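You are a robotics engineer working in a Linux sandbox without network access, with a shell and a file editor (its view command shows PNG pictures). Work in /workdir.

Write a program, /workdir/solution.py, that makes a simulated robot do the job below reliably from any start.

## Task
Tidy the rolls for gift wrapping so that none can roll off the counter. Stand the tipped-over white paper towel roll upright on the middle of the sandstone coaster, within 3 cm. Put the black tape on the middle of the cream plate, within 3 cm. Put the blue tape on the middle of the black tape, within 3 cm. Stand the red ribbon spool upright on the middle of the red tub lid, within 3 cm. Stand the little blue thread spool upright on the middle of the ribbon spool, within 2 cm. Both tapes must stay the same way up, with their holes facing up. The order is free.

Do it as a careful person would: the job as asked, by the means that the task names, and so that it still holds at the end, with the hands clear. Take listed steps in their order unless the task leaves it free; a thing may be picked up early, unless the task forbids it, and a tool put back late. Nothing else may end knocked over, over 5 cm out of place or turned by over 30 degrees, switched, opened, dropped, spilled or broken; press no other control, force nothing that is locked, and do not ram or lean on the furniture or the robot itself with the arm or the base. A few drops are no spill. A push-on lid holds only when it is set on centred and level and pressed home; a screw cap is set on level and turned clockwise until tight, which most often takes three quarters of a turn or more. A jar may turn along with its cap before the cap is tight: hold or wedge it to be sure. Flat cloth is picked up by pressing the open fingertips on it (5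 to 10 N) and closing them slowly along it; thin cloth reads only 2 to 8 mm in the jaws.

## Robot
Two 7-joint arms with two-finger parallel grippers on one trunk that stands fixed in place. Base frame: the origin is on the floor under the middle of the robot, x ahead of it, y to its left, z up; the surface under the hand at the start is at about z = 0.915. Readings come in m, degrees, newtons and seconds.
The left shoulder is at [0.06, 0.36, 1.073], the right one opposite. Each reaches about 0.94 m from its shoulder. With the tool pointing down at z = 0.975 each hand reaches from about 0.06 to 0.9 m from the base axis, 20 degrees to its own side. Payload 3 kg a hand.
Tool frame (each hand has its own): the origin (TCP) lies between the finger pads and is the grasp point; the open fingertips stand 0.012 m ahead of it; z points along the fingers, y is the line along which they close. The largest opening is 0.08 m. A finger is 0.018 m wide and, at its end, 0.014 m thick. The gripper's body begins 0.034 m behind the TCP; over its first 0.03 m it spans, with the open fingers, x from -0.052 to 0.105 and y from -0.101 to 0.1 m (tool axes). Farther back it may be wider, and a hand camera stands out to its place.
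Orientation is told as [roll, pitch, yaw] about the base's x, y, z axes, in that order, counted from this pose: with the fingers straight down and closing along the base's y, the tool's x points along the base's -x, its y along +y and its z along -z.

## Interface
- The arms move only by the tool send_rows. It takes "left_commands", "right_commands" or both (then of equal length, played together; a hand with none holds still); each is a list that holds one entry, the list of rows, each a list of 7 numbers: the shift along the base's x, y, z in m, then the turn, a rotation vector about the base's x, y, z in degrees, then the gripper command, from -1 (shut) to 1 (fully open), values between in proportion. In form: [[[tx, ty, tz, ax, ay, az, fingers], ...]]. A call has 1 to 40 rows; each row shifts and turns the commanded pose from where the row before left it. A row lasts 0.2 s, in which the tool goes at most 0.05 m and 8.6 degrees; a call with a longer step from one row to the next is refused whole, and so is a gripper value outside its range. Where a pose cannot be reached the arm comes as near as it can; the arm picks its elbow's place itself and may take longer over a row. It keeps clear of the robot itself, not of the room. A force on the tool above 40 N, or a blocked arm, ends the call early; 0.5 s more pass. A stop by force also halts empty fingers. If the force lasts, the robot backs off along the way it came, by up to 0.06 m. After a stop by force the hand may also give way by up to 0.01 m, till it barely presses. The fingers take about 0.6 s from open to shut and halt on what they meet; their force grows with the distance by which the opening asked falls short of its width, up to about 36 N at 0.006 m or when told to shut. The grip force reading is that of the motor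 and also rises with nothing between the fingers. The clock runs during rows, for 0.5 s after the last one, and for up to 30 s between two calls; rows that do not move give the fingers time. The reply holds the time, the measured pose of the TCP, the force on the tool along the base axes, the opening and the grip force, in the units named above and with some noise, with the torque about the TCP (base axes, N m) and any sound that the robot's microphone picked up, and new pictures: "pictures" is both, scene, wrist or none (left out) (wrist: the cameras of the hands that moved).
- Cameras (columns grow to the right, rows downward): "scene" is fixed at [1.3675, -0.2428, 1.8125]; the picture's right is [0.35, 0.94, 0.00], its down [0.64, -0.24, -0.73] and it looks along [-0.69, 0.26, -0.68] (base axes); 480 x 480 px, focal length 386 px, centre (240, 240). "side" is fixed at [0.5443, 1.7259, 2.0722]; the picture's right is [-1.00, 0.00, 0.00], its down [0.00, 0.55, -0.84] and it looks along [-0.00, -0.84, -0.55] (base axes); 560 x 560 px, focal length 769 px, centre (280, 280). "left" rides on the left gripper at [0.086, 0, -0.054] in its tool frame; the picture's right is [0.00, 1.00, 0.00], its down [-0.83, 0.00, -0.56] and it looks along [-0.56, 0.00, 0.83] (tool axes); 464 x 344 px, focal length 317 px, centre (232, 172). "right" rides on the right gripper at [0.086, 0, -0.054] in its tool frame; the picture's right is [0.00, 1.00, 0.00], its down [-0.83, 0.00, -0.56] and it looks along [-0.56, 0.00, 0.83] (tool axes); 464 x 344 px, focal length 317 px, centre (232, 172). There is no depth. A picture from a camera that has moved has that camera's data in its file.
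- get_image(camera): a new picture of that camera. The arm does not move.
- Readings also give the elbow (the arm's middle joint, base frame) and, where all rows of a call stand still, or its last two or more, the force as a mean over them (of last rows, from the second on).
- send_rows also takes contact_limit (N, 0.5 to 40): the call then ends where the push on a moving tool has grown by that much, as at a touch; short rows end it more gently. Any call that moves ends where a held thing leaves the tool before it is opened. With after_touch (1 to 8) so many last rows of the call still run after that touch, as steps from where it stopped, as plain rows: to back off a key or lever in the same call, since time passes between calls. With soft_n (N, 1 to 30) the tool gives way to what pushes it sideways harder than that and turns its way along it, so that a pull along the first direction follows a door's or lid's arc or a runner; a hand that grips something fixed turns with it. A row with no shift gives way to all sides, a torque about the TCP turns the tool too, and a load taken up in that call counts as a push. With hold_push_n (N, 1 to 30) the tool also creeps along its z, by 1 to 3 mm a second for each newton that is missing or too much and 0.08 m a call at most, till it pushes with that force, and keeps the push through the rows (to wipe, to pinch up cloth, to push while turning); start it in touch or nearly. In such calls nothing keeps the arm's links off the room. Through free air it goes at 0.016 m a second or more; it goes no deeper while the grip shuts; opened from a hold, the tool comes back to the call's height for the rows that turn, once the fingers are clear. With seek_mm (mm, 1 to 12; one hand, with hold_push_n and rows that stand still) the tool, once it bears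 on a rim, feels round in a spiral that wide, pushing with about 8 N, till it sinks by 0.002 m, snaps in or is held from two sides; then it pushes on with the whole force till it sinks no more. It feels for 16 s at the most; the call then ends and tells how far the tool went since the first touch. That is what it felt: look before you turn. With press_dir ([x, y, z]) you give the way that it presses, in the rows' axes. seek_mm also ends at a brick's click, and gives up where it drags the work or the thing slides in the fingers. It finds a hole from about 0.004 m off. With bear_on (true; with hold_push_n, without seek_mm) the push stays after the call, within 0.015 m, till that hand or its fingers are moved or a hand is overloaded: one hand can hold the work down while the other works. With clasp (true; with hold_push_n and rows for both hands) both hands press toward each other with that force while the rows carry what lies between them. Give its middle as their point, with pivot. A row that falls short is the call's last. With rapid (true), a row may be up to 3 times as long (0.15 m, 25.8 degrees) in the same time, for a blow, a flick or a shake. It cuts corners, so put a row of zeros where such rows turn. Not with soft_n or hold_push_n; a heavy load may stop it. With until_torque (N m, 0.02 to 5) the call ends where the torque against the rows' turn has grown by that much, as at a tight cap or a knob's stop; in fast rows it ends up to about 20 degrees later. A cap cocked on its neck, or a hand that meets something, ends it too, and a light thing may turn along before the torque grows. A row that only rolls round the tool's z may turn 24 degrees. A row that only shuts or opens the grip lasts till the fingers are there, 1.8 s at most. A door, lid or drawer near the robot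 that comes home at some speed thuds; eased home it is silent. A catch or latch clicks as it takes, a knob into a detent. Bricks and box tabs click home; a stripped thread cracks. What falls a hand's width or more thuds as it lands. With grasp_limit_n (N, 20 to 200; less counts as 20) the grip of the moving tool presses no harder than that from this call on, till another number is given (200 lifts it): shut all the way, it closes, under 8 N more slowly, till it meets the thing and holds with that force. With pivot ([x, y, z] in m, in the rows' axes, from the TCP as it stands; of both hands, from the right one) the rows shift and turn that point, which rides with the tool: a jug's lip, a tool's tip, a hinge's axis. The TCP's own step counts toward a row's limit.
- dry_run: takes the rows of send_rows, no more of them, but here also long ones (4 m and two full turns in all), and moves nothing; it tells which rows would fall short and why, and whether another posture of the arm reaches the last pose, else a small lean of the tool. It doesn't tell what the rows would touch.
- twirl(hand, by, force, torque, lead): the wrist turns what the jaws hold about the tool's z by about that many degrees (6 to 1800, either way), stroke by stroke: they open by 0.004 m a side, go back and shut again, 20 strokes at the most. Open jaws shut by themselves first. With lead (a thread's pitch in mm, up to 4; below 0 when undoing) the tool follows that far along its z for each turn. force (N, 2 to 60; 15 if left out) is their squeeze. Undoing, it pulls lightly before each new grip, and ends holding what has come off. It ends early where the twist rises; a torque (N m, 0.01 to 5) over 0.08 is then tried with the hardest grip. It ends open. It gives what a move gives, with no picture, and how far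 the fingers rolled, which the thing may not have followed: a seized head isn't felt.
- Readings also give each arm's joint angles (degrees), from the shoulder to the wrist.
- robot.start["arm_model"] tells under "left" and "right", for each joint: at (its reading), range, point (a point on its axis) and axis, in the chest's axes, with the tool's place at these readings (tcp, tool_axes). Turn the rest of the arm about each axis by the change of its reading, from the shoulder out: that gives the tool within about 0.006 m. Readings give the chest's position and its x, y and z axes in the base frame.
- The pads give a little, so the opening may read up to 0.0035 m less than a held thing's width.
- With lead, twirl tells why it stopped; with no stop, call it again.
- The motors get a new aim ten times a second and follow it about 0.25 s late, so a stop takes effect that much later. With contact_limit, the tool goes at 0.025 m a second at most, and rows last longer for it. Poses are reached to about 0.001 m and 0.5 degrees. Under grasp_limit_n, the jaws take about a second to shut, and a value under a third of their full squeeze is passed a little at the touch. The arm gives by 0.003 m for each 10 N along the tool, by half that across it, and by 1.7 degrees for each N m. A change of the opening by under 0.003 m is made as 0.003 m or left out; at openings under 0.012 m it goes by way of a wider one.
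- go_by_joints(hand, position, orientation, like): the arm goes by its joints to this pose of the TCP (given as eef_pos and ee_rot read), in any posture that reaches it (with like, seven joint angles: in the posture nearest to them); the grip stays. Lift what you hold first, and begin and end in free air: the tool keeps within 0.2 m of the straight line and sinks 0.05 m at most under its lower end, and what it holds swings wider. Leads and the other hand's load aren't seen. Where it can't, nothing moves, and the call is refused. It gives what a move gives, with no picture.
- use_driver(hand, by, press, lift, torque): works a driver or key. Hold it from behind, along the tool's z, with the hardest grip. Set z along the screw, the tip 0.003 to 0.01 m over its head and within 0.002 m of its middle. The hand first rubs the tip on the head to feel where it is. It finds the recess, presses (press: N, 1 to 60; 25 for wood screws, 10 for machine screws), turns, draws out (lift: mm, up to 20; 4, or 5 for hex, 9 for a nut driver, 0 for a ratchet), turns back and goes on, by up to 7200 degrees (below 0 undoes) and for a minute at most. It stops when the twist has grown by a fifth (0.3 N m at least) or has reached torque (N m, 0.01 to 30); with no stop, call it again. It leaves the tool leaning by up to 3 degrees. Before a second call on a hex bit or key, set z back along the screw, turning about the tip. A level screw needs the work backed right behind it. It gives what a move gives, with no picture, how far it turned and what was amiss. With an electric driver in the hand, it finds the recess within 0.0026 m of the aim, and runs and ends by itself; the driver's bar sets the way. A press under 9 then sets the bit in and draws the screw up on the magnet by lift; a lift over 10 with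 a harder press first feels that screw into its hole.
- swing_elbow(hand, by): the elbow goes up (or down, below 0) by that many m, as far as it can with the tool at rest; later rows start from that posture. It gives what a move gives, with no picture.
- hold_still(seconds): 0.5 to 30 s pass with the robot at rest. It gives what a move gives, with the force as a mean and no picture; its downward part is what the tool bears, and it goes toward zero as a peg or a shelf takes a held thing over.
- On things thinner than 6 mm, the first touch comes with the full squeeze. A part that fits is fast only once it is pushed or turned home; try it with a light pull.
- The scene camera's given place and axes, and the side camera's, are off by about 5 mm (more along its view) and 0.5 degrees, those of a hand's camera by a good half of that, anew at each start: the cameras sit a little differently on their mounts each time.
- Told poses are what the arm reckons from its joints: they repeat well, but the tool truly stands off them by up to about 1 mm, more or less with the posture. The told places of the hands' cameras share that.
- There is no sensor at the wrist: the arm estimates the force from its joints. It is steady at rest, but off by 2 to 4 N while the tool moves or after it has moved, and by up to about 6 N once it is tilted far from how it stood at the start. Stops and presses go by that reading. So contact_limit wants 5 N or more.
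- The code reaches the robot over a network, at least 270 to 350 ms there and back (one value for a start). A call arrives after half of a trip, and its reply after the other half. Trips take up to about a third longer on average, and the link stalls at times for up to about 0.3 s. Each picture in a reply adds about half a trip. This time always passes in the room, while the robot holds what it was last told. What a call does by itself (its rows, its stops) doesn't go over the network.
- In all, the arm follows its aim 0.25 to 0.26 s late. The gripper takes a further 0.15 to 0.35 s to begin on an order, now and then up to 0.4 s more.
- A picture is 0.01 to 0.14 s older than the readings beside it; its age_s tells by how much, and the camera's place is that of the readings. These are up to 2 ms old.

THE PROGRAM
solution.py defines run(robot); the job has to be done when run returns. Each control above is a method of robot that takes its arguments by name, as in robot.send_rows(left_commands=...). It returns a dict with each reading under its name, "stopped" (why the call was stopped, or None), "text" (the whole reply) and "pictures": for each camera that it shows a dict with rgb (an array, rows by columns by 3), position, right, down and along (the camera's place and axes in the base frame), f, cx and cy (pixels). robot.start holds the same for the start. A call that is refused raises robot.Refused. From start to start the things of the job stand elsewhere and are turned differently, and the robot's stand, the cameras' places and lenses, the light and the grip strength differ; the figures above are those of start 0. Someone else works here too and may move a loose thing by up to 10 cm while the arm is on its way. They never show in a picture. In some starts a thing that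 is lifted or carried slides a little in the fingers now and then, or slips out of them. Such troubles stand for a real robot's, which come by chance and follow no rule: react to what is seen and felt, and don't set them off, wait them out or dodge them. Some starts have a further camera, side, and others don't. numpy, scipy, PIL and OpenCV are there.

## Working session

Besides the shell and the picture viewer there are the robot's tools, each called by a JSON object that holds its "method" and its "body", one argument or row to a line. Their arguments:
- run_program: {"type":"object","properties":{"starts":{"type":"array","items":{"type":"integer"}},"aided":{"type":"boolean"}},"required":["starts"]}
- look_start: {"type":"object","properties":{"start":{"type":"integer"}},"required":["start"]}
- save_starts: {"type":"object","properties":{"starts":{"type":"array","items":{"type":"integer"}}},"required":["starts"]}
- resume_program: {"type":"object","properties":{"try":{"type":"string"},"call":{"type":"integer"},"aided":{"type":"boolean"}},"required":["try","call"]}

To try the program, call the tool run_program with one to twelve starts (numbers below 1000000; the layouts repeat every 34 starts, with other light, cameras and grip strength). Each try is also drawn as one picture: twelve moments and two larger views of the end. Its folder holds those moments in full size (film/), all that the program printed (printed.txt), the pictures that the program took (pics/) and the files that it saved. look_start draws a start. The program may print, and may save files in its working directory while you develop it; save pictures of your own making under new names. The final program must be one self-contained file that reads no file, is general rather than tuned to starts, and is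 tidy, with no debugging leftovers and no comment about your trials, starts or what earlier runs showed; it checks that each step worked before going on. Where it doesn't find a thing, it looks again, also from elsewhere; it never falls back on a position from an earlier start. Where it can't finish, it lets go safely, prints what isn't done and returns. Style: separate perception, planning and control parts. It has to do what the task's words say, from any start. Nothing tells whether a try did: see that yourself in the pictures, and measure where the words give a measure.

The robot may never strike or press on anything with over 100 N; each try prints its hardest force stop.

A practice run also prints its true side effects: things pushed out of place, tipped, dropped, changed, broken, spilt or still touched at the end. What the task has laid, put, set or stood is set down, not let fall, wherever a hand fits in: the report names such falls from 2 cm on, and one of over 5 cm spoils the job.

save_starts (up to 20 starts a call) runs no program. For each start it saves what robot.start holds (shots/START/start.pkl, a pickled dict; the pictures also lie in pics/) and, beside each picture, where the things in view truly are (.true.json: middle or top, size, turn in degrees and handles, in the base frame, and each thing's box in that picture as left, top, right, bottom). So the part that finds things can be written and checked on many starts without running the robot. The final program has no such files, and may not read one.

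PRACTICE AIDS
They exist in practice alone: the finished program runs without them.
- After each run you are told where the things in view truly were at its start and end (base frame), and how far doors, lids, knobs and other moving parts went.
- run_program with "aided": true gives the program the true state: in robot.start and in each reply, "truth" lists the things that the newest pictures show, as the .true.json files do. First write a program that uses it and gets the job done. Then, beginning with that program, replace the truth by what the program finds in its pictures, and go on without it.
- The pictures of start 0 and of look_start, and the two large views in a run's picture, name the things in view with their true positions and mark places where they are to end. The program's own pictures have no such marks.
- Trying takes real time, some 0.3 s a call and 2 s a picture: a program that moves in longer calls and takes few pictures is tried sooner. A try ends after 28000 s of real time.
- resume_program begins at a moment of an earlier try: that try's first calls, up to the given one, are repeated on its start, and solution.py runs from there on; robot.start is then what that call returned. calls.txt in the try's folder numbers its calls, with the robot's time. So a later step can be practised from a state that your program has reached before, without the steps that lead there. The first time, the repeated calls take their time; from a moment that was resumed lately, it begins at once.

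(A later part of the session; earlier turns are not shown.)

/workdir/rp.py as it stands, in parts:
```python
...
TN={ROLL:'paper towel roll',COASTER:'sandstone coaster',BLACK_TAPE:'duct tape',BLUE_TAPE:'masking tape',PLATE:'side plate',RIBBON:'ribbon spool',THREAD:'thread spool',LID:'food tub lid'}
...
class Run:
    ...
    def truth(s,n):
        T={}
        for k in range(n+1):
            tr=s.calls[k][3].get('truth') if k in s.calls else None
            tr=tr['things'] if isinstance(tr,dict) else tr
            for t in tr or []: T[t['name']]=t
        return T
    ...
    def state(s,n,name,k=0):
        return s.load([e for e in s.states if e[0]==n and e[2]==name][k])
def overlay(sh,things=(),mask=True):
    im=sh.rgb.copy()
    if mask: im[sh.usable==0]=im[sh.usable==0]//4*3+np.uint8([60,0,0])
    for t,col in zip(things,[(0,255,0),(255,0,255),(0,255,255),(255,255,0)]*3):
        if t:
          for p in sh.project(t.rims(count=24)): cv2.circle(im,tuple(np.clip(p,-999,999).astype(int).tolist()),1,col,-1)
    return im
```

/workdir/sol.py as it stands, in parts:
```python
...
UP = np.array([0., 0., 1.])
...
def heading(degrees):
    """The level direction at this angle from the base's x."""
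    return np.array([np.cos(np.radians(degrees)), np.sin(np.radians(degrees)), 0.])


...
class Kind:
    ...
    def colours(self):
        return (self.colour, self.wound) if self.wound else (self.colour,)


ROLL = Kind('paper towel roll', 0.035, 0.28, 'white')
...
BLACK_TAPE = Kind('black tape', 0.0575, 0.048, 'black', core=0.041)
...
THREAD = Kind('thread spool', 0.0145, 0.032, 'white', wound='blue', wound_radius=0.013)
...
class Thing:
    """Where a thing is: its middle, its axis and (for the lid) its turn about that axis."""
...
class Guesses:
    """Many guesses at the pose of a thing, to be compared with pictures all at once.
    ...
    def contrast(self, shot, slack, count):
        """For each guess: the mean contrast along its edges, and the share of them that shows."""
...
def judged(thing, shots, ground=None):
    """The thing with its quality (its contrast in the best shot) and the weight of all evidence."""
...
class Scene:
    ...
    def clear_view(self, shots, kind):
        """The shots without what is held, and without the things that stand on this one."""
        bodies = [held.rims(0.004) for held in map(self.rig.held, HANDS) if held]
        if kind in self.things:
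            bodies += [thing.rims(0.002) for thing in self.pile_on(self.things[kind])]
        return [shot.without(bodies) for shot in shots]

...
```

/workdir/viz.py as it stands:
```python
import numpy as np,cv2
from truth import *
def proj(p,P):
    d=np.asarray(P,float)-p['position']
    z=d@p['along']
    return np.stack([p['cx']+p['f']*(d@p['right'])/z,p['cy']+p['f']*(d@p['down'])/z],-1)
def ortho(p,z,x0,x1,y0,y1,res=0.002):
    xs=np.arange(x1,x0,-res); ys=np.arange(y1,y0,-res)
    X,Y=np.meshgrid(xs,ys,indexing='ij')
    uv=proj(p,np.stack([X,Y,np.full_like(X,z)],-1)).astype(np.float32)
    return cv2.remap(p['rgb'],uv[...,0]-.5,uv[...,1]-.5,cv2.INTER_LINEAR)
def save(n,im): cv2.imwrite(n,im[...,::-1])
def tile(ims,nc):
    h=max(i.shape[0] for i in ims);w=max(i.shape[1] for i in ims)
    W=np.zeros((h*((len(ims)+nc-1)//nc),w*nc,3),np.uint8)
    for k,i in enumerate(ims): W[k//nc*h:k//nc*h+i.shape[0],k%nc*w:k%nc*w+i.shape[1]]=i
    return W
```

```bash
cd /workdir; awk '{t=$1+0; if (t>335 && t<380) print}' runs/012_start47/log.txt | grep -v "swin" | cut -c1-170 | head -32; echo; awk '{t=$1+0; if (t>55 && t<112) print}' runs/012_start41/log.txt | grep -v "swin\|viewp" | cut -c1-150; echo;  awk '{t=$1+0; if (t>290 && t<350) print}' runs/012_start46/log.txt | grep -v "swin\|viewp" | cut -c1-150
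```

```text
 340.3   #165 send l 23 (839 405 1126) (0 34 135) q (13 35 -31 72 51 65 106) F (1 4 3) w 24.8/34 
 340.3   viewpoint right ribbon spool -> <(586 115 1343)(0 -22 49)> 0.2s
 345.2   #166 send r 18 (587 115 1344) (0 -22 48) q (30 22 17 55 -5 81 -4) F (0 0 0) w 54.3/0 
 345.2   track ribbon spool [le167 ri168 sc169 si170] -> <ribbon spool (841 403 1038) l0 b0 q1.00 w2.55 err(-1 -1 0) t0> 0.0s
 349.9   #171 send l 8 (840 405 1094) (0 34 135) q (13 36 -30 75 52 61 104) F (2 3 1) w 24.8/34 
 349.9   track ribbon spool [le172 ri173 sc174 si175] -> <ribbon spool (841 403 1038) l0 b0 q1.00 w1.47 err(-1 -1 0) t0> 0.0s
 349.9 set_down left (840 404 1058)
 354.4   #176 send l 9 (840 405 1077) (0 34 135) q (12 36 -29 77 53 60 102) F (1 3 2) w 24.8/34 stopped in row 7 (left hand): the force on the tool changed by as much
 354.4 let_go left <thread spool (840 404 1074) l0 b-104 q1.00 w0.85 err(0 -1 0) t0>
 355.9   #177 send l 1 (840 405 1077) (0 34 135) q (12 36 -29 77 53 60 102) F (1 3 2) w 58.8/0 
 357.1   #178 send l 1 (835 410 1088) (0 34 135) q (12 35 -29 77 52 61 102) F (2 3 0) w 58.8/0 
 358.8   #179 send l 4 (816 429 1126) (0 34 135) q (12 31 -31 78 50 64 103) F (3 1 -1) w 58.8/0 
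 360.2   #180 send l 3 (793 453 1176) (0 34 135) q (11 26 -32 78 47 68 104) F (3 3 0) w 58.8/0 
 360.2   find thread spool [le181 ri182] -> <thread spool (883 457 1034) l0 b0 q0.64 w0.46 err(43 52 -40) t0> 0.5s
 360.2 attempt ribbon spool
 360.2 find_again ribbon spool
 360.2   viewpoint left ribbon spool -> <(770 381 1280)(-19 23 97)> 0.2s
 364.0   #183 send l 6 (771 382 1279) (-18 22 97) q (16 20 -30 71 34 75 85) F (1 2 1) w 58.8/0 
 364.0   viewpoint left ribbon spool -> <(610 556 1313)(-40 4 20)> 0.3s
 368.2   #185 send l 12 (610 555 1314) (-40 4 20) q (-9 14 -31 72 46 109 -8) F (1 2 1) w 58.8/0 
 368.2   find ribbon spool [le184 le186] -> <ribbon spool (841 403 1038) l0 b0 q0.96 w1.51 err(-1 -1 0) t0> 0.4s
 368.2   look_closely ribbon spool [le184 le186] -> None 0.0s
 368.2 attempt thread spool
 373.8   #187 send r 18 (400 -519 1360) (-0 10 -0) q (-6 -20 -12 94 -8 115 -19) F (-0 -1 -1) w 54.3/0 
 377.5   #189 send l 8 (400 520 1360) (-0 10 -0) q (5 -21 -20 94 -10 115 -17) F (1 0 -2) w 58.8/0 
 378.6   transfer thread spool (841 403 1058) -> None 0.1s
 378.6 move_aside <thread spool (883 457 1034) l0 b0 q0.64 w0.46 err(43 52 -40) t0> (862 430 1036)
 378.6   transfer thread spool (650 430 915) -> None 0.1s
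 378.6   transfer thread spool (650 560 915) -> None 0.1s
 378.6   transfer thread spool (610 310 915) -> None 0.1s
 378.6 SETBACK in move_aside there is no way to move the thread spool
 378.6 attempt thread spool

  63.7   #28 send l 20 (301 -126 1044) (-0 0 -110) q (26 1 37 122 -0 58 -46) F (0 -0 0) w 54.0/0 
  63.7   track black tape [le29] -> <black tape (345 -142 939) l0 b0 q0.67 w0.51 err(-0 -1 0) t0> 0.0s
  65.8   #30 send l 4 (300 -125 988) (0 -0 -110) q (27 6 37 126 -4 50 -43) F (-0 -1 0) w 54.0/0 
  65.8   track black tape [le31] -> None 0.1s
  65.8   track black tape [le32] -> None 0.0s
  68.2   #33 send l 2 (300 -125 1044) (-0 -0 -110) q (26 1 37 122 -0 58 -46) F (-1 0 0) w 54.0/0 
  68.2 SETBACK in pick the black tape is not where it was
  68.2 attempt black tape
  68.2 find_again black tape
  70.6   #34 send r 6 (330 -378 1297) (31 12 30) q (5 -31 -15 114 13 123 -29) F (0 1 -0) w 80.0/0 
  77.5   #36 send r 26 (559 -314 1302) (-34 10 -165) q (53 -16 -52 100 22 89 -197) F (1 0 1) w 80.0/0 
  77.5   find black tape [ri35 ri37] -> <black tape (344 -141 939) l0 b0 q0.73 w0.93 err(-1 -0 0) t0> 0.0s
  77.5   look_closely black tape [ri35 ri37] -> None 0.0s
  85.0   #38 send r 30 (400 -520 1359) (0 10 0) q (-10 -20 -10 95 -7 114 -21) F (-0 -1 -2) w 80.0/0 
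  91.2   #40 send l 20 (400 520 1361) (0 10 0) q (-15 -20 -5 94 -6 114 -22) F (-0 -0 1) w 54.0/0 
  92.4   transfer black tape (381 97 922) -> <plan 15 left g(299 -125 944)(0 0 -110) r(337 77 951)(0 0 -65)> 3.7s
  92.4 pick left black tape 
 101.0   #42 send l 20 (298 -126 1044) (-0 0 -110) q (26 1 38 122 -1 58 -46) F (-0 0 -0) w 54.0/0 
 101.0   track black tape [le43] -> <black tape (345 -142 939) l0 b0 q0.66 w0.50 err(-0 -1 0) t0> 0.0s
 103.1   #44 send l 4 (300 -125 988) (0 0 -110) q (27 6 37 126 -5 50 -43) F (0 1 1) w 54.0/0 
 103.1   track black tape [le45] -> None 0.0s
 103.1   track black tape [le46] -> None 0.0s
 105.4   #47 send l 2 (300 -125 1045) (0 0 -110) q (26 0 38 122 -0 57 -46) F (0 0 -0) w 54.0/0 
 105.4 SETBACK in pick the black tape is not where it was
 105.4 attempt black tape
 105.4 find_again black tape
 107.6   #48 send r 6 (329 -378 1297) (31 12 30) q (-2 -30 -10 114 14 124 -32) F (-1 0 -2) w 80.0/0 

 294.5   #148 send r 24 (782 -418 1125) (-0 -0 166) q (-4 34 -1 61 1 84 -171) F (-0 0 -0) w 79.9/0 
 294.5   track paper towel roll [ri149 sc150 si151] -> <paper towel roll (821 -426 950) l90 b167 q0.72 w0.68 err(2 2 -1) t90> 0.4s
 300.0   #152 send r 8 (782 -417 1015) (0 0 166) q (-4 35 -0 76 0 69 -171) F (-1 1 -0) w 79.9/0 
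 300.0   track paper towel roll [ri153 sc154 si155] -> <paper towel roll (719 -402 950) l90 b166 q0.73 w0.48 err(-100 26 -1) t90> 0.4s
 300.0   track paper towel roll [ri156 sc157 si158] -> <paper towel roll (719 -403 950) l90 b166 q0.73 w0.50 err(-100 25 -1) t90> 0.4s
 305.8   #159 send r 3 (782 -418 1126) (-0 0 166) q (-5 34 1 61 -0 84 -170) F (-1 0 -0) w 79.9/0 
 305.8 SETBACK in pick the paper towel roll is not where it was
 305.8 attempt paper towel roll
 311.6   #160 send r 24 (401 -519 1361) (0 10 0) q (-8 -20 -11 94 -7 115 -20) F (0 2 0) w 79.9/0 
 312.9   transfer paper towel roll (565 -188 922) -> <plan 17 right g(797 -422 956)(0 0 -14) r(562 -194 1142)(61 -90 0)> 14.6s
 312.9 pick right paper towel roll 
 330.9   #162 send r 12 (796 -422 1127) (0 -0 -14) q (-2 39 -4 53 3 88 8) F (-2 -1 1) w 79.9/0 
 330.9   track paper towel roll [ri163 sc164 si165] -> <paper towel roll (822 -427 950) l90 b166 q0.84 w0.85 err(3 1 -1) t90> 0.4s
 330.9   track paper towel roll [ri166 sc167 si168] -> <paper towel roll (822 -427 950) l90 b166 q0.84 w0.86 err(3 1 -1) t90> 0.5s
 336.7   #169 send r 1 (797 -421 1125) (0 -0 -14) q (-2 39 -4 53 3 87 8) F (-1 -0 1) w 79.9/0 
 336.7 SETBACK in pick the paper towel roll is not where it was
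 336.7 attempt paper towel roll
 340.9   #170 send r 12 (400 -520 1361) (-0 10 -1) q (-8 -20 -10 94 -8 115 -20) F (-0 0 0) w 79.9/0 
 342.1   transfer paper towel roll (565 -188 922) -> <plan 13 right g(783 -417 956)(0 0 166) r(561 -193 1102)(46 -90 0)> 11.0s
 342.1 pick right paper towel roll 
```

```bash
cd /workdir && cat > t_v.py <<'E'
from rp import *
ims=[]
def tru(r,n,kind):
    T=r.truth(n)[TN[kind]]
    return Thing(kind,np.array(T['centre']),heading(T['yaw']+90) if T.get('tilt',0)>55 else UP.copy())
def show(r,n,name,kind,k=0,cols=None,ground=None):
    a,_=r.state(n,name,k); shots=r.job.scene.clear_view(a[1],kind); t=tru(r,n,kind)
    print(kind.name,'true',judged(t,shots,ground).quality,judged(t,shots,ground).weight,[(s.camera,np.round(np.ravel(Guesses(kind,t.centre[None],t.axis[None],np.zeros(1),ground).contrast(s,min(.003,kind.radius/9),48)),2)) for s in shots])
    return shots,t
r=Run('012',47); shots,t=show(r,182,'find',THREAD,ground='white')
f=Thing(THREAD,np.array([.883,.457,1.034]))
for s in shots: ims.append(overlay(s,[t,f]))
s=shots[0]; ims.append(np.dstack([s.colours['white'],s.colours['white'],s.colours['blue']]))
r=Run('012',41)
shots,t=show(r,29,'track',BLACK_TAPE); ims.append(overlay(shots[0],[t]))
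shots,t=show(r,31,'track',BLACK_TAPE); ims.append(overlay(shots[0],[t])); ims.append(np.dstack([shots[0].colours['black']]*3))
r=Run('012',46)
shots,t=show(r,155,'track',ROLL); f=replace(t,centre=np.array([.719,-.402,.95]))
print([(s.camera,np.round(np.ravel(Guesses(ROLL,f.centre[None],f.axis[None],np.zeros(1)).contrast(s,.003,48)),2)) for s in shots])
for s in shots: ims.append(overlay(s,[t,f])[:400,:464])
save('v.png',tile(ims,3))
E
python t_v.py
```

```text
thread spool true 0.4407525389624604 0.3167001587822231 [('left', array([0.18, 1.  ])), ('right', array([0.44, 1.  ]))]
black tape true 0.7009441169545105 0.5459125559573896 [('left', array([0.7 , 0.98]))]
black tape true 0.34811957367084334 0.14753530461910877 [('left', array([0.35, 0.55]))]
paper towel roll true 0.7109710063763217 0.40890750812912835 [('right', array([0.71, 0.51])), ('scene', array([0.09, 0.84])), ('side', array([0.2 , 0.66]))]
[('right', array([0.73, 0.51])), ('scene', array([0.06, 0.87])), ('side', array([0.32, 0.39]))]
```

View /workdir/v.png

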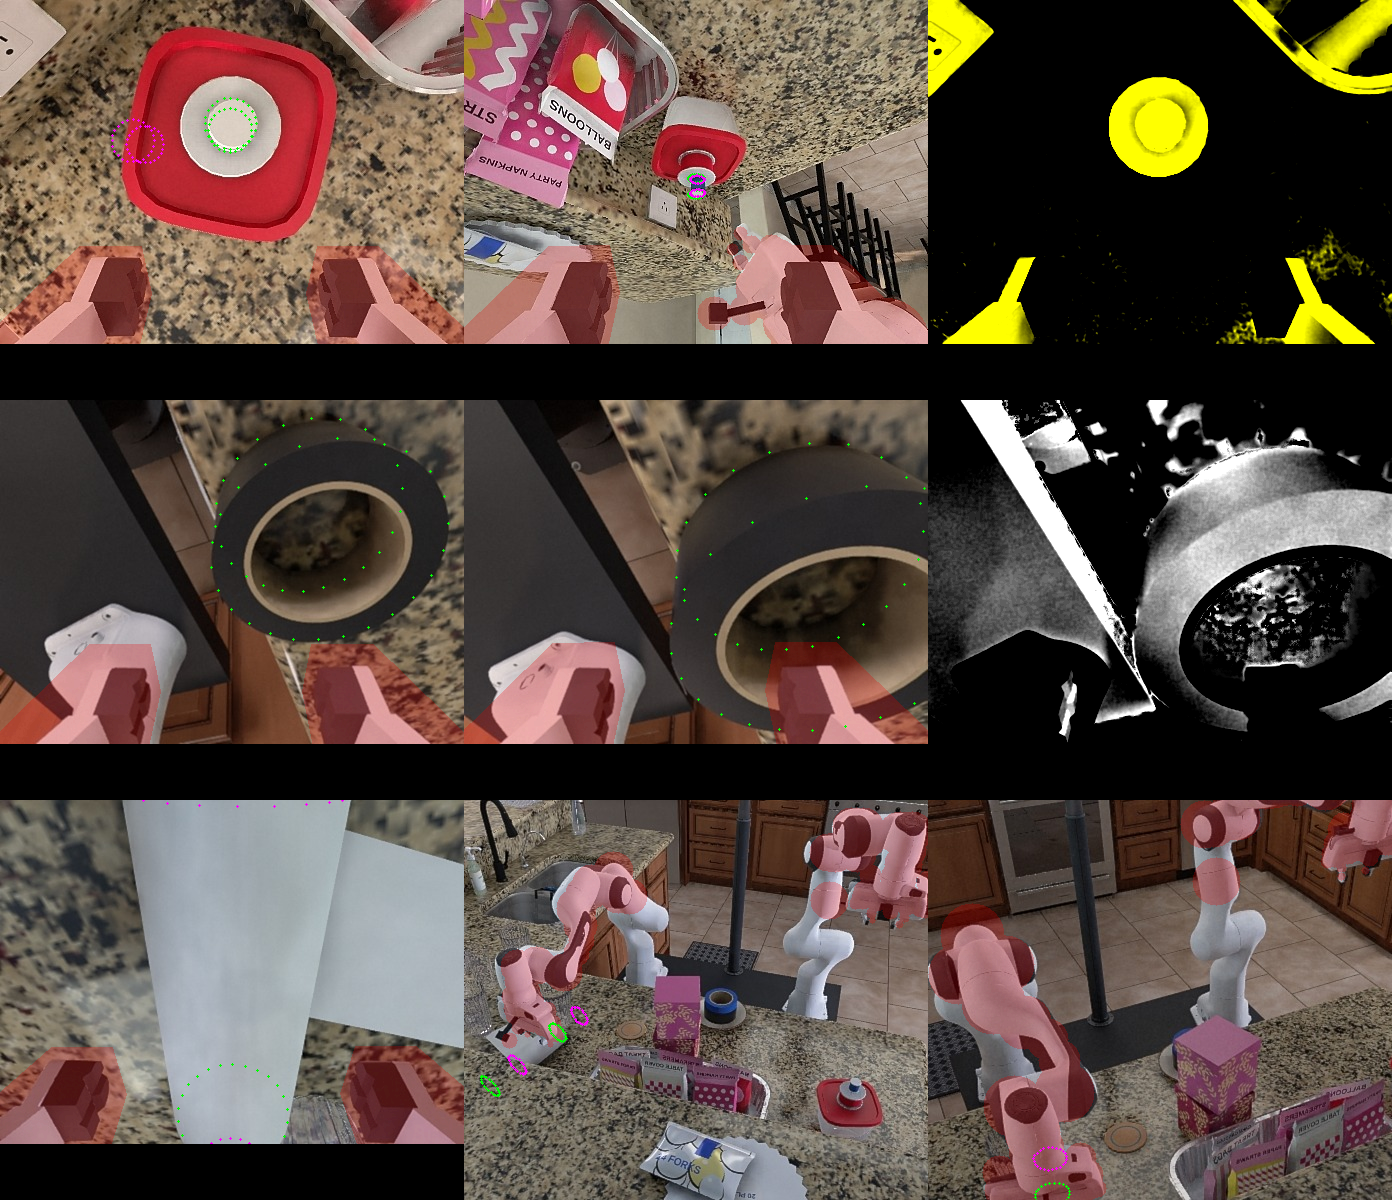

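```bash
cd /workdir && wc -l src/*.py && cat src/a_common.py src/b_camera.py src/c_things.py
```

```text
   86 src/a_common.py
  150 src/b_camera.py
  310 src/c_things.py
   78 src/d_relief.py
  169 src/d_sight.py
  130 src/e_arm.py
  372 src/f_plan.py
  102 src/g_rig.py
  338 src/h_job.py
 1735 total
"""Tidy the gift-wrapping rolls: stand the paper towel roll on its coaster, stack the two tapes
on the plate and the two spools on the tub's lid.

The file has four parts: perception (what is where), planning (how to move), control (moving
the arms and feeling what happens) and the job, which ties them together and checks each step.
Lengths are in metres and places in the robot's base frame.
"""
import collections
import copy
import functools
import itertools
from dataclasses import dataclass, field, replace

import cv2
import numpy as np
from scipy import ndimage, optimize
from scipy.spatial.transform import Rotation

cv2.setNumThreads(1)

HANDS = ('left', 'right')
SIDE = {'left': 1, 'right': -1}
UP = np.array([0., 0., 1.])
TOOL_DOWN = np.diag([-1., 1., -1.])
COUNTER_Z = 0.915
BARRED = 1000.


def other(hand):
    return HANDS[1 - HANDS.index(hand)]


def unit(v):
    return v / (np.linalg.norm(v, axis=-1, keepdims=True) + 1e-12)


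def heading(degrees):
    """The level direction at this angle from the base's x."""
    return np.array([np.cos(np.radians(degrees)), np.sin(np.radians(degrees)), 0.])


def bearing(v):
    return float(np.degrees(np.arctan2(v[1], v[0])))


def turn(axis, degrees):
    return Rotation.from_rotvec(np.radians(degrees) * np.asarray(axis, float)).as_matrix()


def across(axis):
    """Two directions at right angles to the axis and to each other."""
    first = unit(np.cross(axis, UP if abs(axis[2]) < 0.9 else [0., 1., 0.]))
    return first, np.cross(axis, first)


def gap(a, b):
    """The level distance between two points."""
    return float(np.hypot(a[0] - b[0], a[1] - b[1]))


@dataclass(frozen=True, eq=False)
class Pose:
    """The TCP's place and the tool's axes (as columns)."""
    p: np.ndarray
    R: np.ndarray

    @staticmethod
    def from_reading(position, angles):
        R = Rotation.from_euler('xyz', angles, degrees=True).as_matrix() @ TOOL_DOWN
        return Pose(np.array(position, float), R)

    def shifted(self, by):
        return Pose(self.p + by, self.R)

    def at_height(self, z):
        return Pose(np.array([self.p[0], self.p[1], z]), self.R)

    def to_base(self, points):
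        return self.p + np.asarray(points) @ self.R.T

    def to_tool(self, points):
        return (np.asarray(points) - self.p) @ self.R

    def step_to(self, other):
        """The shift and the turn (a rotation vector in degrees) that lead to the other pose."""
        return other.p - self.p, Rotation.from_matrix(other.R @ self.R.T).as_rotvec(degrees=True)


# ======================================================================================
# Perception: cameras
# ======================================================================================

class Grid:
    """Square cells over the part of the room in which the job is done."""
    LOW, HIGH = np.array([0.14, -0.90]), np.array([1.18, 0.86])

    def __init__(self, cell):
        self.cell = cell
        self.shape = tuple(np.round((self.HIGH - self.LOW) / cell).astype(int))

    def place(self, index):
        return self.LOW + np.asarray(index) * self.cell

    def index(self, points):
        return (np.asarray(points)[..., :2] - self.LOW) / self.cell


class Shot:
    """One picture with its camera. `usable` is False where the hand or its load is in the way."""

    def __init__(self, camera, picture):
        self.camera, self.rgb = camera, picture['rgb']
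        self.origin = np.array(picture['position'], float)
        self.axes = unit(np.array([picture['right'], picture['down'], picture['along']], float))
        self.f = picture['f']
        self.centre = np.array([picture['cx'], picture['cy']]) - 0.5
        self.usable = np.ones(self.rgb.shape[:2], np.uint8)
        self.colours, self.maps = None, {}

    def remounted(self, error):
        """This shot with the camera shifted (error[:3]) and turned (error[3:]) in its own axes."""
        shot = copy.copy(self)
        shot.origin = self.origin + error[:3] @ self.axes
        shot.axes = Rotation.from_rotvec(error[3:]).as_matrix().T @ self.axes
        return shot

    def project(self, points):
        local = (points - self.origin) @ self.axes.T
        return self.centre + self.f * local[..., :2] / np.maximum(local[..., 2:], 1e-3)

    def on_level(self, pixels, z):
        """Where the rays through these pixels meet the level z."""
        flat = (pixels - self.centre) / self.f
        rays = flat @ self.axes[:2] + self.axes[2]
        return self.origin + rays * (z - self.origin[2]) / np.minimum(rays[..., 2:], -1e-3)

    def hide(self, corners):
        """Mark the convex body with these corners as being in the way."""
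        pixels = np.clip(self.project(corners), -4000, 4000).astype(np.int32)
        cv2.fillConvexPoly(self.usable, cv2.convexHull(pixels), 0)

    def hide_balls(self, centres, radii):
        depths = (centres - self.origin) @ self.axes[2]
        for centre, radius, depth in zip(centres, radii, depths):
            if depth > 2 * radius:
                cv2.circle(self.usable, self.project(centre).astype(int).tolist(), int(self.f * radius / depth), 0, -1)

    def without(self, bodies):
        """This shot with more convex bodies in the way."""
        shot = copy.copy(self)
        shot.usable, shot.maps = self.usable.copy(), {}
        for corners in bodies:
            if np.any((corners - self.origin) @ self.axes[2] > 0.01):
                shot.hide(corners)
        return shot

    def homography(self, grid, z):
        """The map from the grid's (column, row) at the level z to pixels."""
        lens = np.array([[self.f, 0, self.centre[0]], [0, self.f, self.centre[1]], [0, 0, 1]])
        plane = np.array([[0, grid.cell, 0], [grid.cell, 0, 0], np.r_[grid.LOW, z] - self.origin])
        return lens @ self.axes @ plane.T

    def from_above(self, image, grid, z):
        """An image of this camera as it would look from straight above if it lay at the level z."""
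        H = self.homography(grid, z)
        flat = cv2.warpPerspective(image, H, grid.shape[::-1],
                                   flags=cv2.INTER_LINEAR | cv2.WARP_INVERSE_MAP)
        rows, columns = np.ogrid[:grid.shape[0], :grid.shape[1]]
        flat[H[2, 1] * rows < 0.01 - H[2, 2] - H[2, 0] * columns] = 0
        return flat

    def into_picture(self, image, grid, z):
        """The reverse of from_above."""
        return cv2.warpPerspective(image, self.homography(grid, z), self.rgb.shape[1::-1])


def speckles(shot, grid, z):
    """The counter's pattern as this shot shows it from above, and where the shot covers it."""
    grey = np.sqrt(cv2.cvtColor(shot.rgb, cv2.COLOR_RGB2GRAY).astype(np.float32))
    flat = shot.from_above(cv2.GaussianBlur(grey, (0, 0), 0.6), grid, z)
    covered = shot.from_above(shot.usable * np.uint8(255), grid, z) == 255
    weight = covered.astype(np.float32)

    def smooth(sigma):
        return (cv2.GaussianBlur(flat * weight, (0, 0), sigma)
                / (cv2.GaussianBlur(weight, (0, 0), sigma) + 1e-6))
    return (smooth(0.7) - smooth(2.5)) * weight, covered


def match_speckles(shots, grid, half=9, reach=10):
    """Patches of the counter that two shots show: rows of (shot, place in it, shot, place)."""
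    flats, covers = zip(*(speckles(shot, grid, COUNTER_Z) for shot in shots))
    square = np.ones((2 * half + 1,) * 2, np.uint8)
    covers = [cv2.erode(cover.astype(np.uint8), square) for cover in covers]
    wide, matches = half + reach, []
    for i, j in itertools.product(*(range(wide, n - wide, 2 * half) for n in grid.shape)):
        spot = np.r_[grid.place((i, j)), COUNTER_Z]
        seeing = sorted((k for k in range(len(shots)) if covers[k][i, j]),
                        key=lambda k: np.linalg.norm(shots[k].origin - spot))
        for a, b in itertools.product(seeing[:2], seeing[1:]):
            patch = flats[a][i - half:i + half + 1, j - half:j + half + 1]
            if a == b or patch.std() < 0.15:
                continue
            score = cv2.matchTemplate(flats[b][i - wide:i + wide + 1, j - wide:j + wide + 1],
                                      patch, cv2.TM_CCOEFF_NORMED)
            _, best, _, (c, r) = cv2.minMaxLoc(score)
            if best > 0.7 and 0 < min(r, c) and max(r, c) < 2 * reach:
                peak = [n + (lo - hi) / (2 * (lo + hi - 2 * best) - 1e-9) for n, (lo, _, hi) in
                        ((r, score[r - 1:r + 2, c]), (c, score[r, c - 1:c + 2]))]
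                matches.append([a, *spot[:2], b, *grid.place(np.add((i, j), peak) - reach)])
    return np.array(matches).reshape(-1, 6)


def calibrate(shots):
    """Find how each camera sits on its mount, from the counter's pattern in overlapping shots."""
    cameras = sorted({shot.camera for shot in shots})
    matches = match_speckles(shots, Grid(0.003))
    owner = matches[:, [0, 3]].astype(int)
    places = np.dstack([matches[:, [1, 4]], matches[:, [2, 5]], np.full(owner.shape, COUNTER_Z)])
    pixels = [shot.project(places[owner == k]) for k, shot in enumerate(shots)]
    spread = np.array([[0.003] * 3 + [0.005] * 3 if camera in HANDS else [0.007] * 3 + [0.009] * 3
                       for camera in cameras])

    def mounts(x):
        return dict(zip(cameras, x.reshape(-1, 6) * spread))

    def misfit(x):
        errors, hits = mounts(x), np.empty_like(places)
        for k, shot in enumerate(shots):
            hits[owner == k] = shot.remounted(errors[shot.camera]).on_level(pixels[k], COUNTER_Z)
        return np.r_[(hits[:, 0, :2] - hits[:, 1, :2]).ravel() / 0.001, x]

    x = np.zeros(spread.size)
    for scale in (4., 1.):
        x = optimize.least_squares(misfit, x, loss='cauchy', f_scale=scale, max_nfev=15).x
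    return mounts(x)


# ======================================================================================
# Perception: the things of the job
# ======================================================================================

@dataclass(frozen=True)
class Kind:
    """A round thing. A tape has a card core of radius `core`; a spool has `wound` between its ends."""
    name: str
    radius: float
    height: float
    colour: str
    core: float = 0.
    wound: str = None
    wound_radius: float = 0.
    squareness: float = 2.
    flat: bool = False

    @property
    def reach(self):
        return float(np.hypot(self.radius, self.height / 2))

    @property
    def colours(self):
        return (self.colour, self.wound) if self.wound else (self.colour,)


ROLL = Kind('paper towel roll', 0.035, 0.28, 'white')
COASTER = Kind('coaster', 0.05, 0.007, 'tan', flat=True)
BLACK_TAPE = Kind('black tape', 0.0575, 0.048, 'black', core=0.041)
BLUE_TAPE = Kind('blue tape', 0.056, 0.025, 'blue', core=0.041)
PLATE = Kind('plate', 0.092, 0.018, 'cream', flat=True)
RIBBON = Kind('ribbon spool', 0.034, 0.04, 'white', wound='red', wound_radius=0.031)
THREAD = Kind('thread spool', 0.0145, 0.032, 'white', wound='blue', wound_radius=0.013)
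LID = Kind('tub lid', 0.0795, 0.012, 'red', squareness=5.)

FLANGE = 0.003
PLATE_WELL = 0.0115
TUB_HEIGHT = 0.091


@dataclass(frozen=True, eq=False)
class Thing:
    """Where a thing is: its middle, its axis and (for the lid) its turn about that axis."""
    kind: Kind
    centre: np.ndarray
    axis: np.ndarray = field(default_factory=UP.copy)
    spin: float = 0.
    quality: float = 1.
    weight: float = 0.

    @property
    def lean(self):
        return float(np.degrees(np.arccos(min(1., abs(self.axis[2])))))

    @property
    def half_height(self):
        """How far it extends above and below its middle."""
        up = min(1., abs(self.axis[2]))
        return self.kind.height / 2 * up + self.kind.radius * np.sqrt(1 - up * up)

    @property
    def seat(self):
        """The middle of the face on which another thing can stand."""
        return self.centre + UP * (self.half_height - (PLATE_WELL if self.kind is PLATE else 0.))

    def rims(self, margin=0., count=16):
        """Points round both of its ends."""
        angles = np.linspace(0, 2 * np.pi, count, endpoint=False)[:, None]
        a, b = across(self.axis)
        ring = (self.kind.radius + margin) * (np.cos(angles) * a + np.sin(angles) * b)
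        end = self.axis * (self.kind.height / 2 + margin)
        return self.centre + np.r_[ring + end, ring - end]

    def into_tool(self, pose):
        return replace(self, centre=pose.to_tool(self.centre), axis=self.axis @ pose.R)

    def out_of_tool(self, pose):
        return replace(self, centre=pose.to_base(self.centre), axis=pose.R @ self.axis)


def ramp(x, low, high):
    return np.clip((x - low) / (high - low), 0, 1)


def counter_colour(shot):
    """The mean colour of the speckled counter in this shot; None where too little of it shows."""
    small = cv2.resize(shot.rgb, None, fx=0.5, fy=0.5, interpolation=cv2.INTER_AREA) + np.float32(1)
    mean = cv2.GaussianBlur(small, (0, 0), 5)
    grain = cv2.GaussianBlur(np.abs(small - cv2.GaussianBlur(small, (0, 0), 3))[..., 1], (0, 0), 5)
    r, g, b = np.moveaxis(mean, 2, 0)
    speckled = ((grain > 0.09 * g) & (r > 0.98 * g) & (r < 1.3 * g) & (b > 0.68 * g) & (b < 0.9 * r)
                & (cv2.erode(shot.usable, np.ones((21, 21), np.uint8))[::2, ::2] > 0))
    return np.median(mean[speckled], axis=0) if speckled.mean() > 0.08 else None


def sort_colours(shot, counter):
    """For each colour name, how well each pixel fits it (0 to 255), relative to the counter."""
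    ratio = cv2.GaussianBlur(shot.rgb, (0, 0), 0.7) / counter.astype(np.float32)
    light = ratio.mean(axis=2)
    r, g, b = np.moveaxis(ratio / (light[..., None] + 0.03), 2, 0)
    cool = b - r
    colours = {
        'white': ramp(light, 1.0, 1.5) * ramp(cool, 0.09, 0.2) * ramp(cool, 0.7, 0.5),
        'cream': ramp(light, 0.95, 1.45) * ramp(cool, 0.02, 0.09) * ramp(cool, 0.45, 0.27),
        'tan': ramp(cool, -0.12, -0.24) * ramp(g, 0.72, 0.85) * ramp(light, 0.6, 0.85),
        'blue': ramp(cool, 0.55, 0.95),
        'red': ramp(r - g, 0.6, 1.1),
        'black': ramp(light, 0.9, 0.55) * ramp(np.abs(cool - 0.25), 0.6, 0.4)}
    return {name: (255 * fit).astype(np.uint8) for name, fit in colours.items()}


def colour_map(shot, names):
    """An image with the fit to any of the named colours in one channel and `usable` in the other."""
    if names not in shot.maps:
        fit = functools.reduce(cv2.add, (shot.colours[name] for name in names))
        shot.maps[names] = np.dstack([fit, shot.usable * np.uint8(255)])
    return shot.maps[names]


def sample(shot, names, points):
    """The fit to these colours at the points (rows by columns by 3), and which of them show."""
    pixels = np.clip(shot.project(points), -9, 9999).astype(np.float32)
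    values = cv2.remap(colour_map(shot, names), pixels, None, cv2.INTER_LINEAR)
    return values[..., 0] * np.float32(1 / 255), values[..., 1] == 255


def dot(a, b):
    return np.einsum('...i,...i', a, b)


class Guesses:
    """Many guesses at the pose of a thing, to be compared with pictures all at once.

    `ground` names the colour of what it stands on: edges of that colour do not show.
    """

    def __init__(self, kind, centres, axes, spins, ground=None):
        self.kind, self.centres, self.axes, self.spins, self.ground = kind, centres, axes, spins, ground

    def thing(self, index):
        return Thing(self.kind, self.centres[index], self.axes[index], float(self.spins[index]))

    def edges(self, eye, count):
        """Yield (colours, points, tangents, a point on the coloured side, which points count)."""
        kind, centres, axes = self.kind, self.centres[:, None], self.axes[:, None]
        to_eye = eye - centres
        axes = axes * np.where(dot(to_eye, axes) < 0, -1, 1)[..., None]
        above = dot(to_eye, axes)
        a = unit(np.cross(np.where(np.abs(axes[..., 1:2]) < 0.9, [0., 1., 0.], [1., 0., 0.]), axes))
        angles = (np.arange(count) + 0.5)[:, None] * 2 * np.pi / count
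        turned = angles - np.radians(self.spins)[:, None, None]
        out = (np.cos(angles) * a + np.sin(angles) * np.cross(axes, a)) / (
            np.abs(np.cos(turned)) ** kind.squareness
            + np.abs(np.sin(turned)) ** kind.squareness) ** (1 / kind.squareness)
        tangents = np.roll(out, 1, axis=1) - np.roll(out, -1, axis=1)
        face = centres + axes * kind.height / 2
        face_shows = np.broadcast_to(above > kind.height / 2, out.shape[:2])
        side_shows = dot(to_eye, out) > kind.radius

        def outline(radius, height):
            yield centres + axes * height / 2 + radius * out, tangents, side_shows != face_shows
            yield centres - axes * height / 2 + radius * out, tangents, side_shows
            sideways = to_eye - axes * above[..., None]
            cosine = np.minimum(radius / (np.sqrt(dot(sideways, sideways)) + 1e-9), 1)[..., None]
            steps = int(np.ceil(count * height / (2 * np.pi * radius)))
            line = centres + ((np.arange(steps) + 0.5) / steps - 0.5)[:, None] * height * axes
            for sine in np.sqrt(1 - cosine ** 2), -np.sqrt(1 - cosine ** 2):
                flank = cosine * unit(sideways) + sine * np.cross(axes, unit(sideways))
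                yield line + radius * flank, axes, np.repeat(cosine[..., 0] < 0.6, steps, axis=1)

        def behind_face(points):
            rays = points - eye
            hits = eye + rays * ((kind.height / 2 - above) / (dot(rays, axes) - 1e-9))[..., None]
            return face_shows[:, :1] & (dot(hits - face, hits - face) < (kind.radius + 0.002) ** 2)

        if not kind.flat and self.ground not in kind.colours:
            for points, along, counted in outline(kind.radius, kind.height):
                yield kind.colours, points, along, centres, counted
        if kind.wound and self.ground != kind.wound:
            for points, along, counted in outline(kind.wound_radius, kind.height - 2 * FLANGE):
                yield (kind.wound,), points, along, centres, counted & ~behind_face(points)
        if kind.wound or kind.flat:
            counted = face_shows & (side_shows | (self.ground != kind.colour))
            yield (kind.colour,), face + kind.radius * out, tangents, face, counted
        if kind.core:
            yield (kind.colour,), face + kind.core * out, tangents, face + kind.radius * out, face_shows

    def contrast(self, shot, slack, count):
        """For each guess: the mean contrast along its edges, and the share of them that shows."""
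        total = shown = wanted = 0
        for colours, points, tangents, inner, counted in self.edges(shot.origin, count):
            rays = points - shot.origin
            inward = unit(np.cross(tangents, rays))
            inward *= (np.sign(dot(inward, inner - points))
                       * np.maximum(slack, 1.2 * np.sqrt(dot(rays, rays)) / shot.f))[..., None]
            inside, inside_shows = sample(shot, colours, points + inward)
            outside, outside_shows = sample(shot, colours, points - inward)
            shows = counted & inside_shows & outside_shows
            total = total + np.sum((inside - outside) * shows, axis=1)
            shown, wanted = shown + shows.sum(axis=1), wanted + counted.sum(axis=1)
        return total / (shown + 1e-6), shown / (wanted + 1e-6)

    def evidence(self, shots, slack, count):
        """How strongly the shots speak for each guess. Some may have the thing hidden from them."""
        total = np.zeros(len(self.centres))
        for shot in shots:
            contrast, share = self.contrast(shot, slack, count)
            total += np.maximum((contrast - 0.15) * np.sqrt(share), -0.03)
        return total


def showing(shots, centre, radius):
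    """The shots in which some of this ball may show."""
    def shows(shot):
        depth = (centre - shot.origin) @ shot.axes[2]
        off = np.abs(shot.project(centre) - shot.centre) - shot.centre
        return depth > -radius and (depth < radius or off.max() < 1.3 * radius * shot.f / depth)
    return [shot for shot in shots if shows(shot)]


def judged(thing, shots, ground=None):
    """The thing with its quality (its contrast in the best shot) and the weight of all evidence."""
    guess = Guesses(thing.kind, thing.centre[None], thing.axis[None], np.array([thing.spin]), ground)
    slack = min(0.003, thing.kind.radius / 9)
    fits = [guess.contrast(shot, slack, 48) for shot in shots]
    quality = max([float(contrast[0] * min(1, share[0] / 0.3)) for contrast, share in fits] + [0.])
    return replace(thing, quality=quality, weight=float(guess.evidence(shots, slack, 48)[0]))


def refine(thing, shots, shifts, tilts=(), spread=0.008, ground=None):
    """Improve a guess by shifts along and tilts about the given directions."""
    kind, random = thing.kind, np.random.default_rng(0)
    shots = showing(shots, thing.centre, kind.reach + spread)
    shifts, tilts = np.reshape(shifts, (-1, 3)), np.reshape(tilts, (-1, 3))
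    spins = kind.squareness > 2
    count = len(shifts) + len(tilts) + spins

    def guesses(x):
        tilt = x[:, len(shifts):len(shifts) + len(tilts)] @ tilts / kind.reach
        return Guesses(kind, thing.centre + x[:, :len(shifts)] @ shifts,
                       unit(thing.axis + np.cross(tilt, thing.axis)),
                       thing.spin + 2 * np.degrees(x[:, -1] / kind.reach) * spins, ground)

    mean, cover = np.zeros(count), np.eye(count) * spread ** 2
    for slack in np.geomspace(0.6 * spread, 0.001, 3 + count):
        x = np.r_[[mean], random.multivariate_normal(mean, cover, 25 * count)]
        best = x[np.argsort(-guesses(x).evidence(shots, slack, 32))[:3 * count]]
        mean, cover = best.mean(axis=0), 1.5 * np.cov(best.T) + np.eye(count) * (0.3 * slack) ** 2
    return judged(guesses(mean[None]).thing(0), shots, ground)


def between_ends(thing, shots):
    """A long thing fits nearly as well anywhere along its axis, so its ends are sought by themselves."""
    slides = np.linspace(-0.5, 0.5, 57)[:, None] * thing.kind.height
    guesses = Guesses(thing.kind, thing.centre + slides * thing.axis, thing.axis + 0 * slides, 0 * slides[:, 0])
    return guesses.thing(np.argmax(guesses.evidence(shots, 0.005, 16)))


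def promising(kind, axis, centres, shots, keep):
    """Those of the centres at which the shots best show the thing's colours, and others round it."""
    a, b = across(axis)
    ring = kind.radius * (0.5 if kind.wound else 0.85)
    if axis[2] > 0.5 and kind is not ROLL:
        inner = [ring * out + axis * kind.height / 2 for out in (a, b, -a, -b)]
        outer = [1.6 * kind.radius * out + axis * kind.height / 2 for out in (a, b, -a, -b)]
    else:
        inner = [axis * kind.height * along for along in (-0.4, -0.15, 0.15, 0.4)]
        outer = [1.6 * kind.radius * out + inner[end] for out in (a, -a) for end in (0, -1)]
    total, views = np.zeros(len(centres)), np.full(len(centres), 0.5)
    for part in np.array_split(np.arange(len(centres)), len(centres) // 10000 + 1):
        points = centres[part, None] + np.array(inner + outer)
        for shot in shots:
            fit, shows = sample(shot, kind.colours, points)
            total[part] += (np.where(shows, fit, 0.75)[:, :4].prod(axis=1) * shows[:, :4].any(axis=1)
                            * (1.05 - np.where(shows, fit, 0.3)[:, 4:].mean(axis=1)))
            views[part] += shows[:, :4].any(axis=1)
    order = np.argsort(-total / views)[:keep]
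    return centres[order[total[order] > 0.002]]


def search(kind, shots, level, middle, extent, lying=False, ground=None):
    """The best fit of a thing that stands or lies on this level near `middle`, or None."""
    step = min(0.01, kind.radius / 3.5)
    z = level + (kind.radius if lying else kind.height / 2)
    x, y = np.meshgrid(*(m + np.arange(-e, e + step / 2, step)
                         for m, e in zip(middle, np.broadcast_to(extent, 2))))
    centres = np.c_[x.ravel(), y.ravel(), np.full(x.size, z)]
    shots = showing(shots, np.r_[middle[:2], z], 1.4 * np.max(extent) + kind.reach)
    axes = [heading(a) for a in range(0, 180, 9 if kind is ROLL else 18)] if lying else [UP]
    options = []
    for axis in axes:
        kept = promising(kind, axis, centres, shots, 60 if lying else 500)
        options += [np.c_[kept, np.tile([*axis, spin], (len(kept), 1))]
                    for spin in ((0, 22, 45, 67) if kind.squareness > 2 else (0,))]
    options = np.concatenate(options)
    if not len(options):
        return None
    guesses = Guesses(kind, options[:, :3], options[:, 3:6], options[:, 6], ground)
    scores = guesses.evidence(shots, 0.7 * step, 16)
    fits, enough = [], max(0.03, 0.5 * scores.max())
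    while len(fits) < 3 and scores.max() > enough:
        guess = guesses.thing(np.argmax(scores))
        fit = refine(guess, shots, np.eye(3)[:2], [UP] * lying, 0.8 * step, ground)
        if lying and kind is ROLL:
            fit = refine(between_ends(fit, shots), shots, np.eye(3)[:2], [UP], 0.004, ground)
        fits.append(fit)
        scores[np.linalg.norm(guesses.centres - guess.centre, axis=1) < min(kind.radius, 0.03)] = -1
    return max(fits, key=lambda fit: fit.weight, default=None)
```

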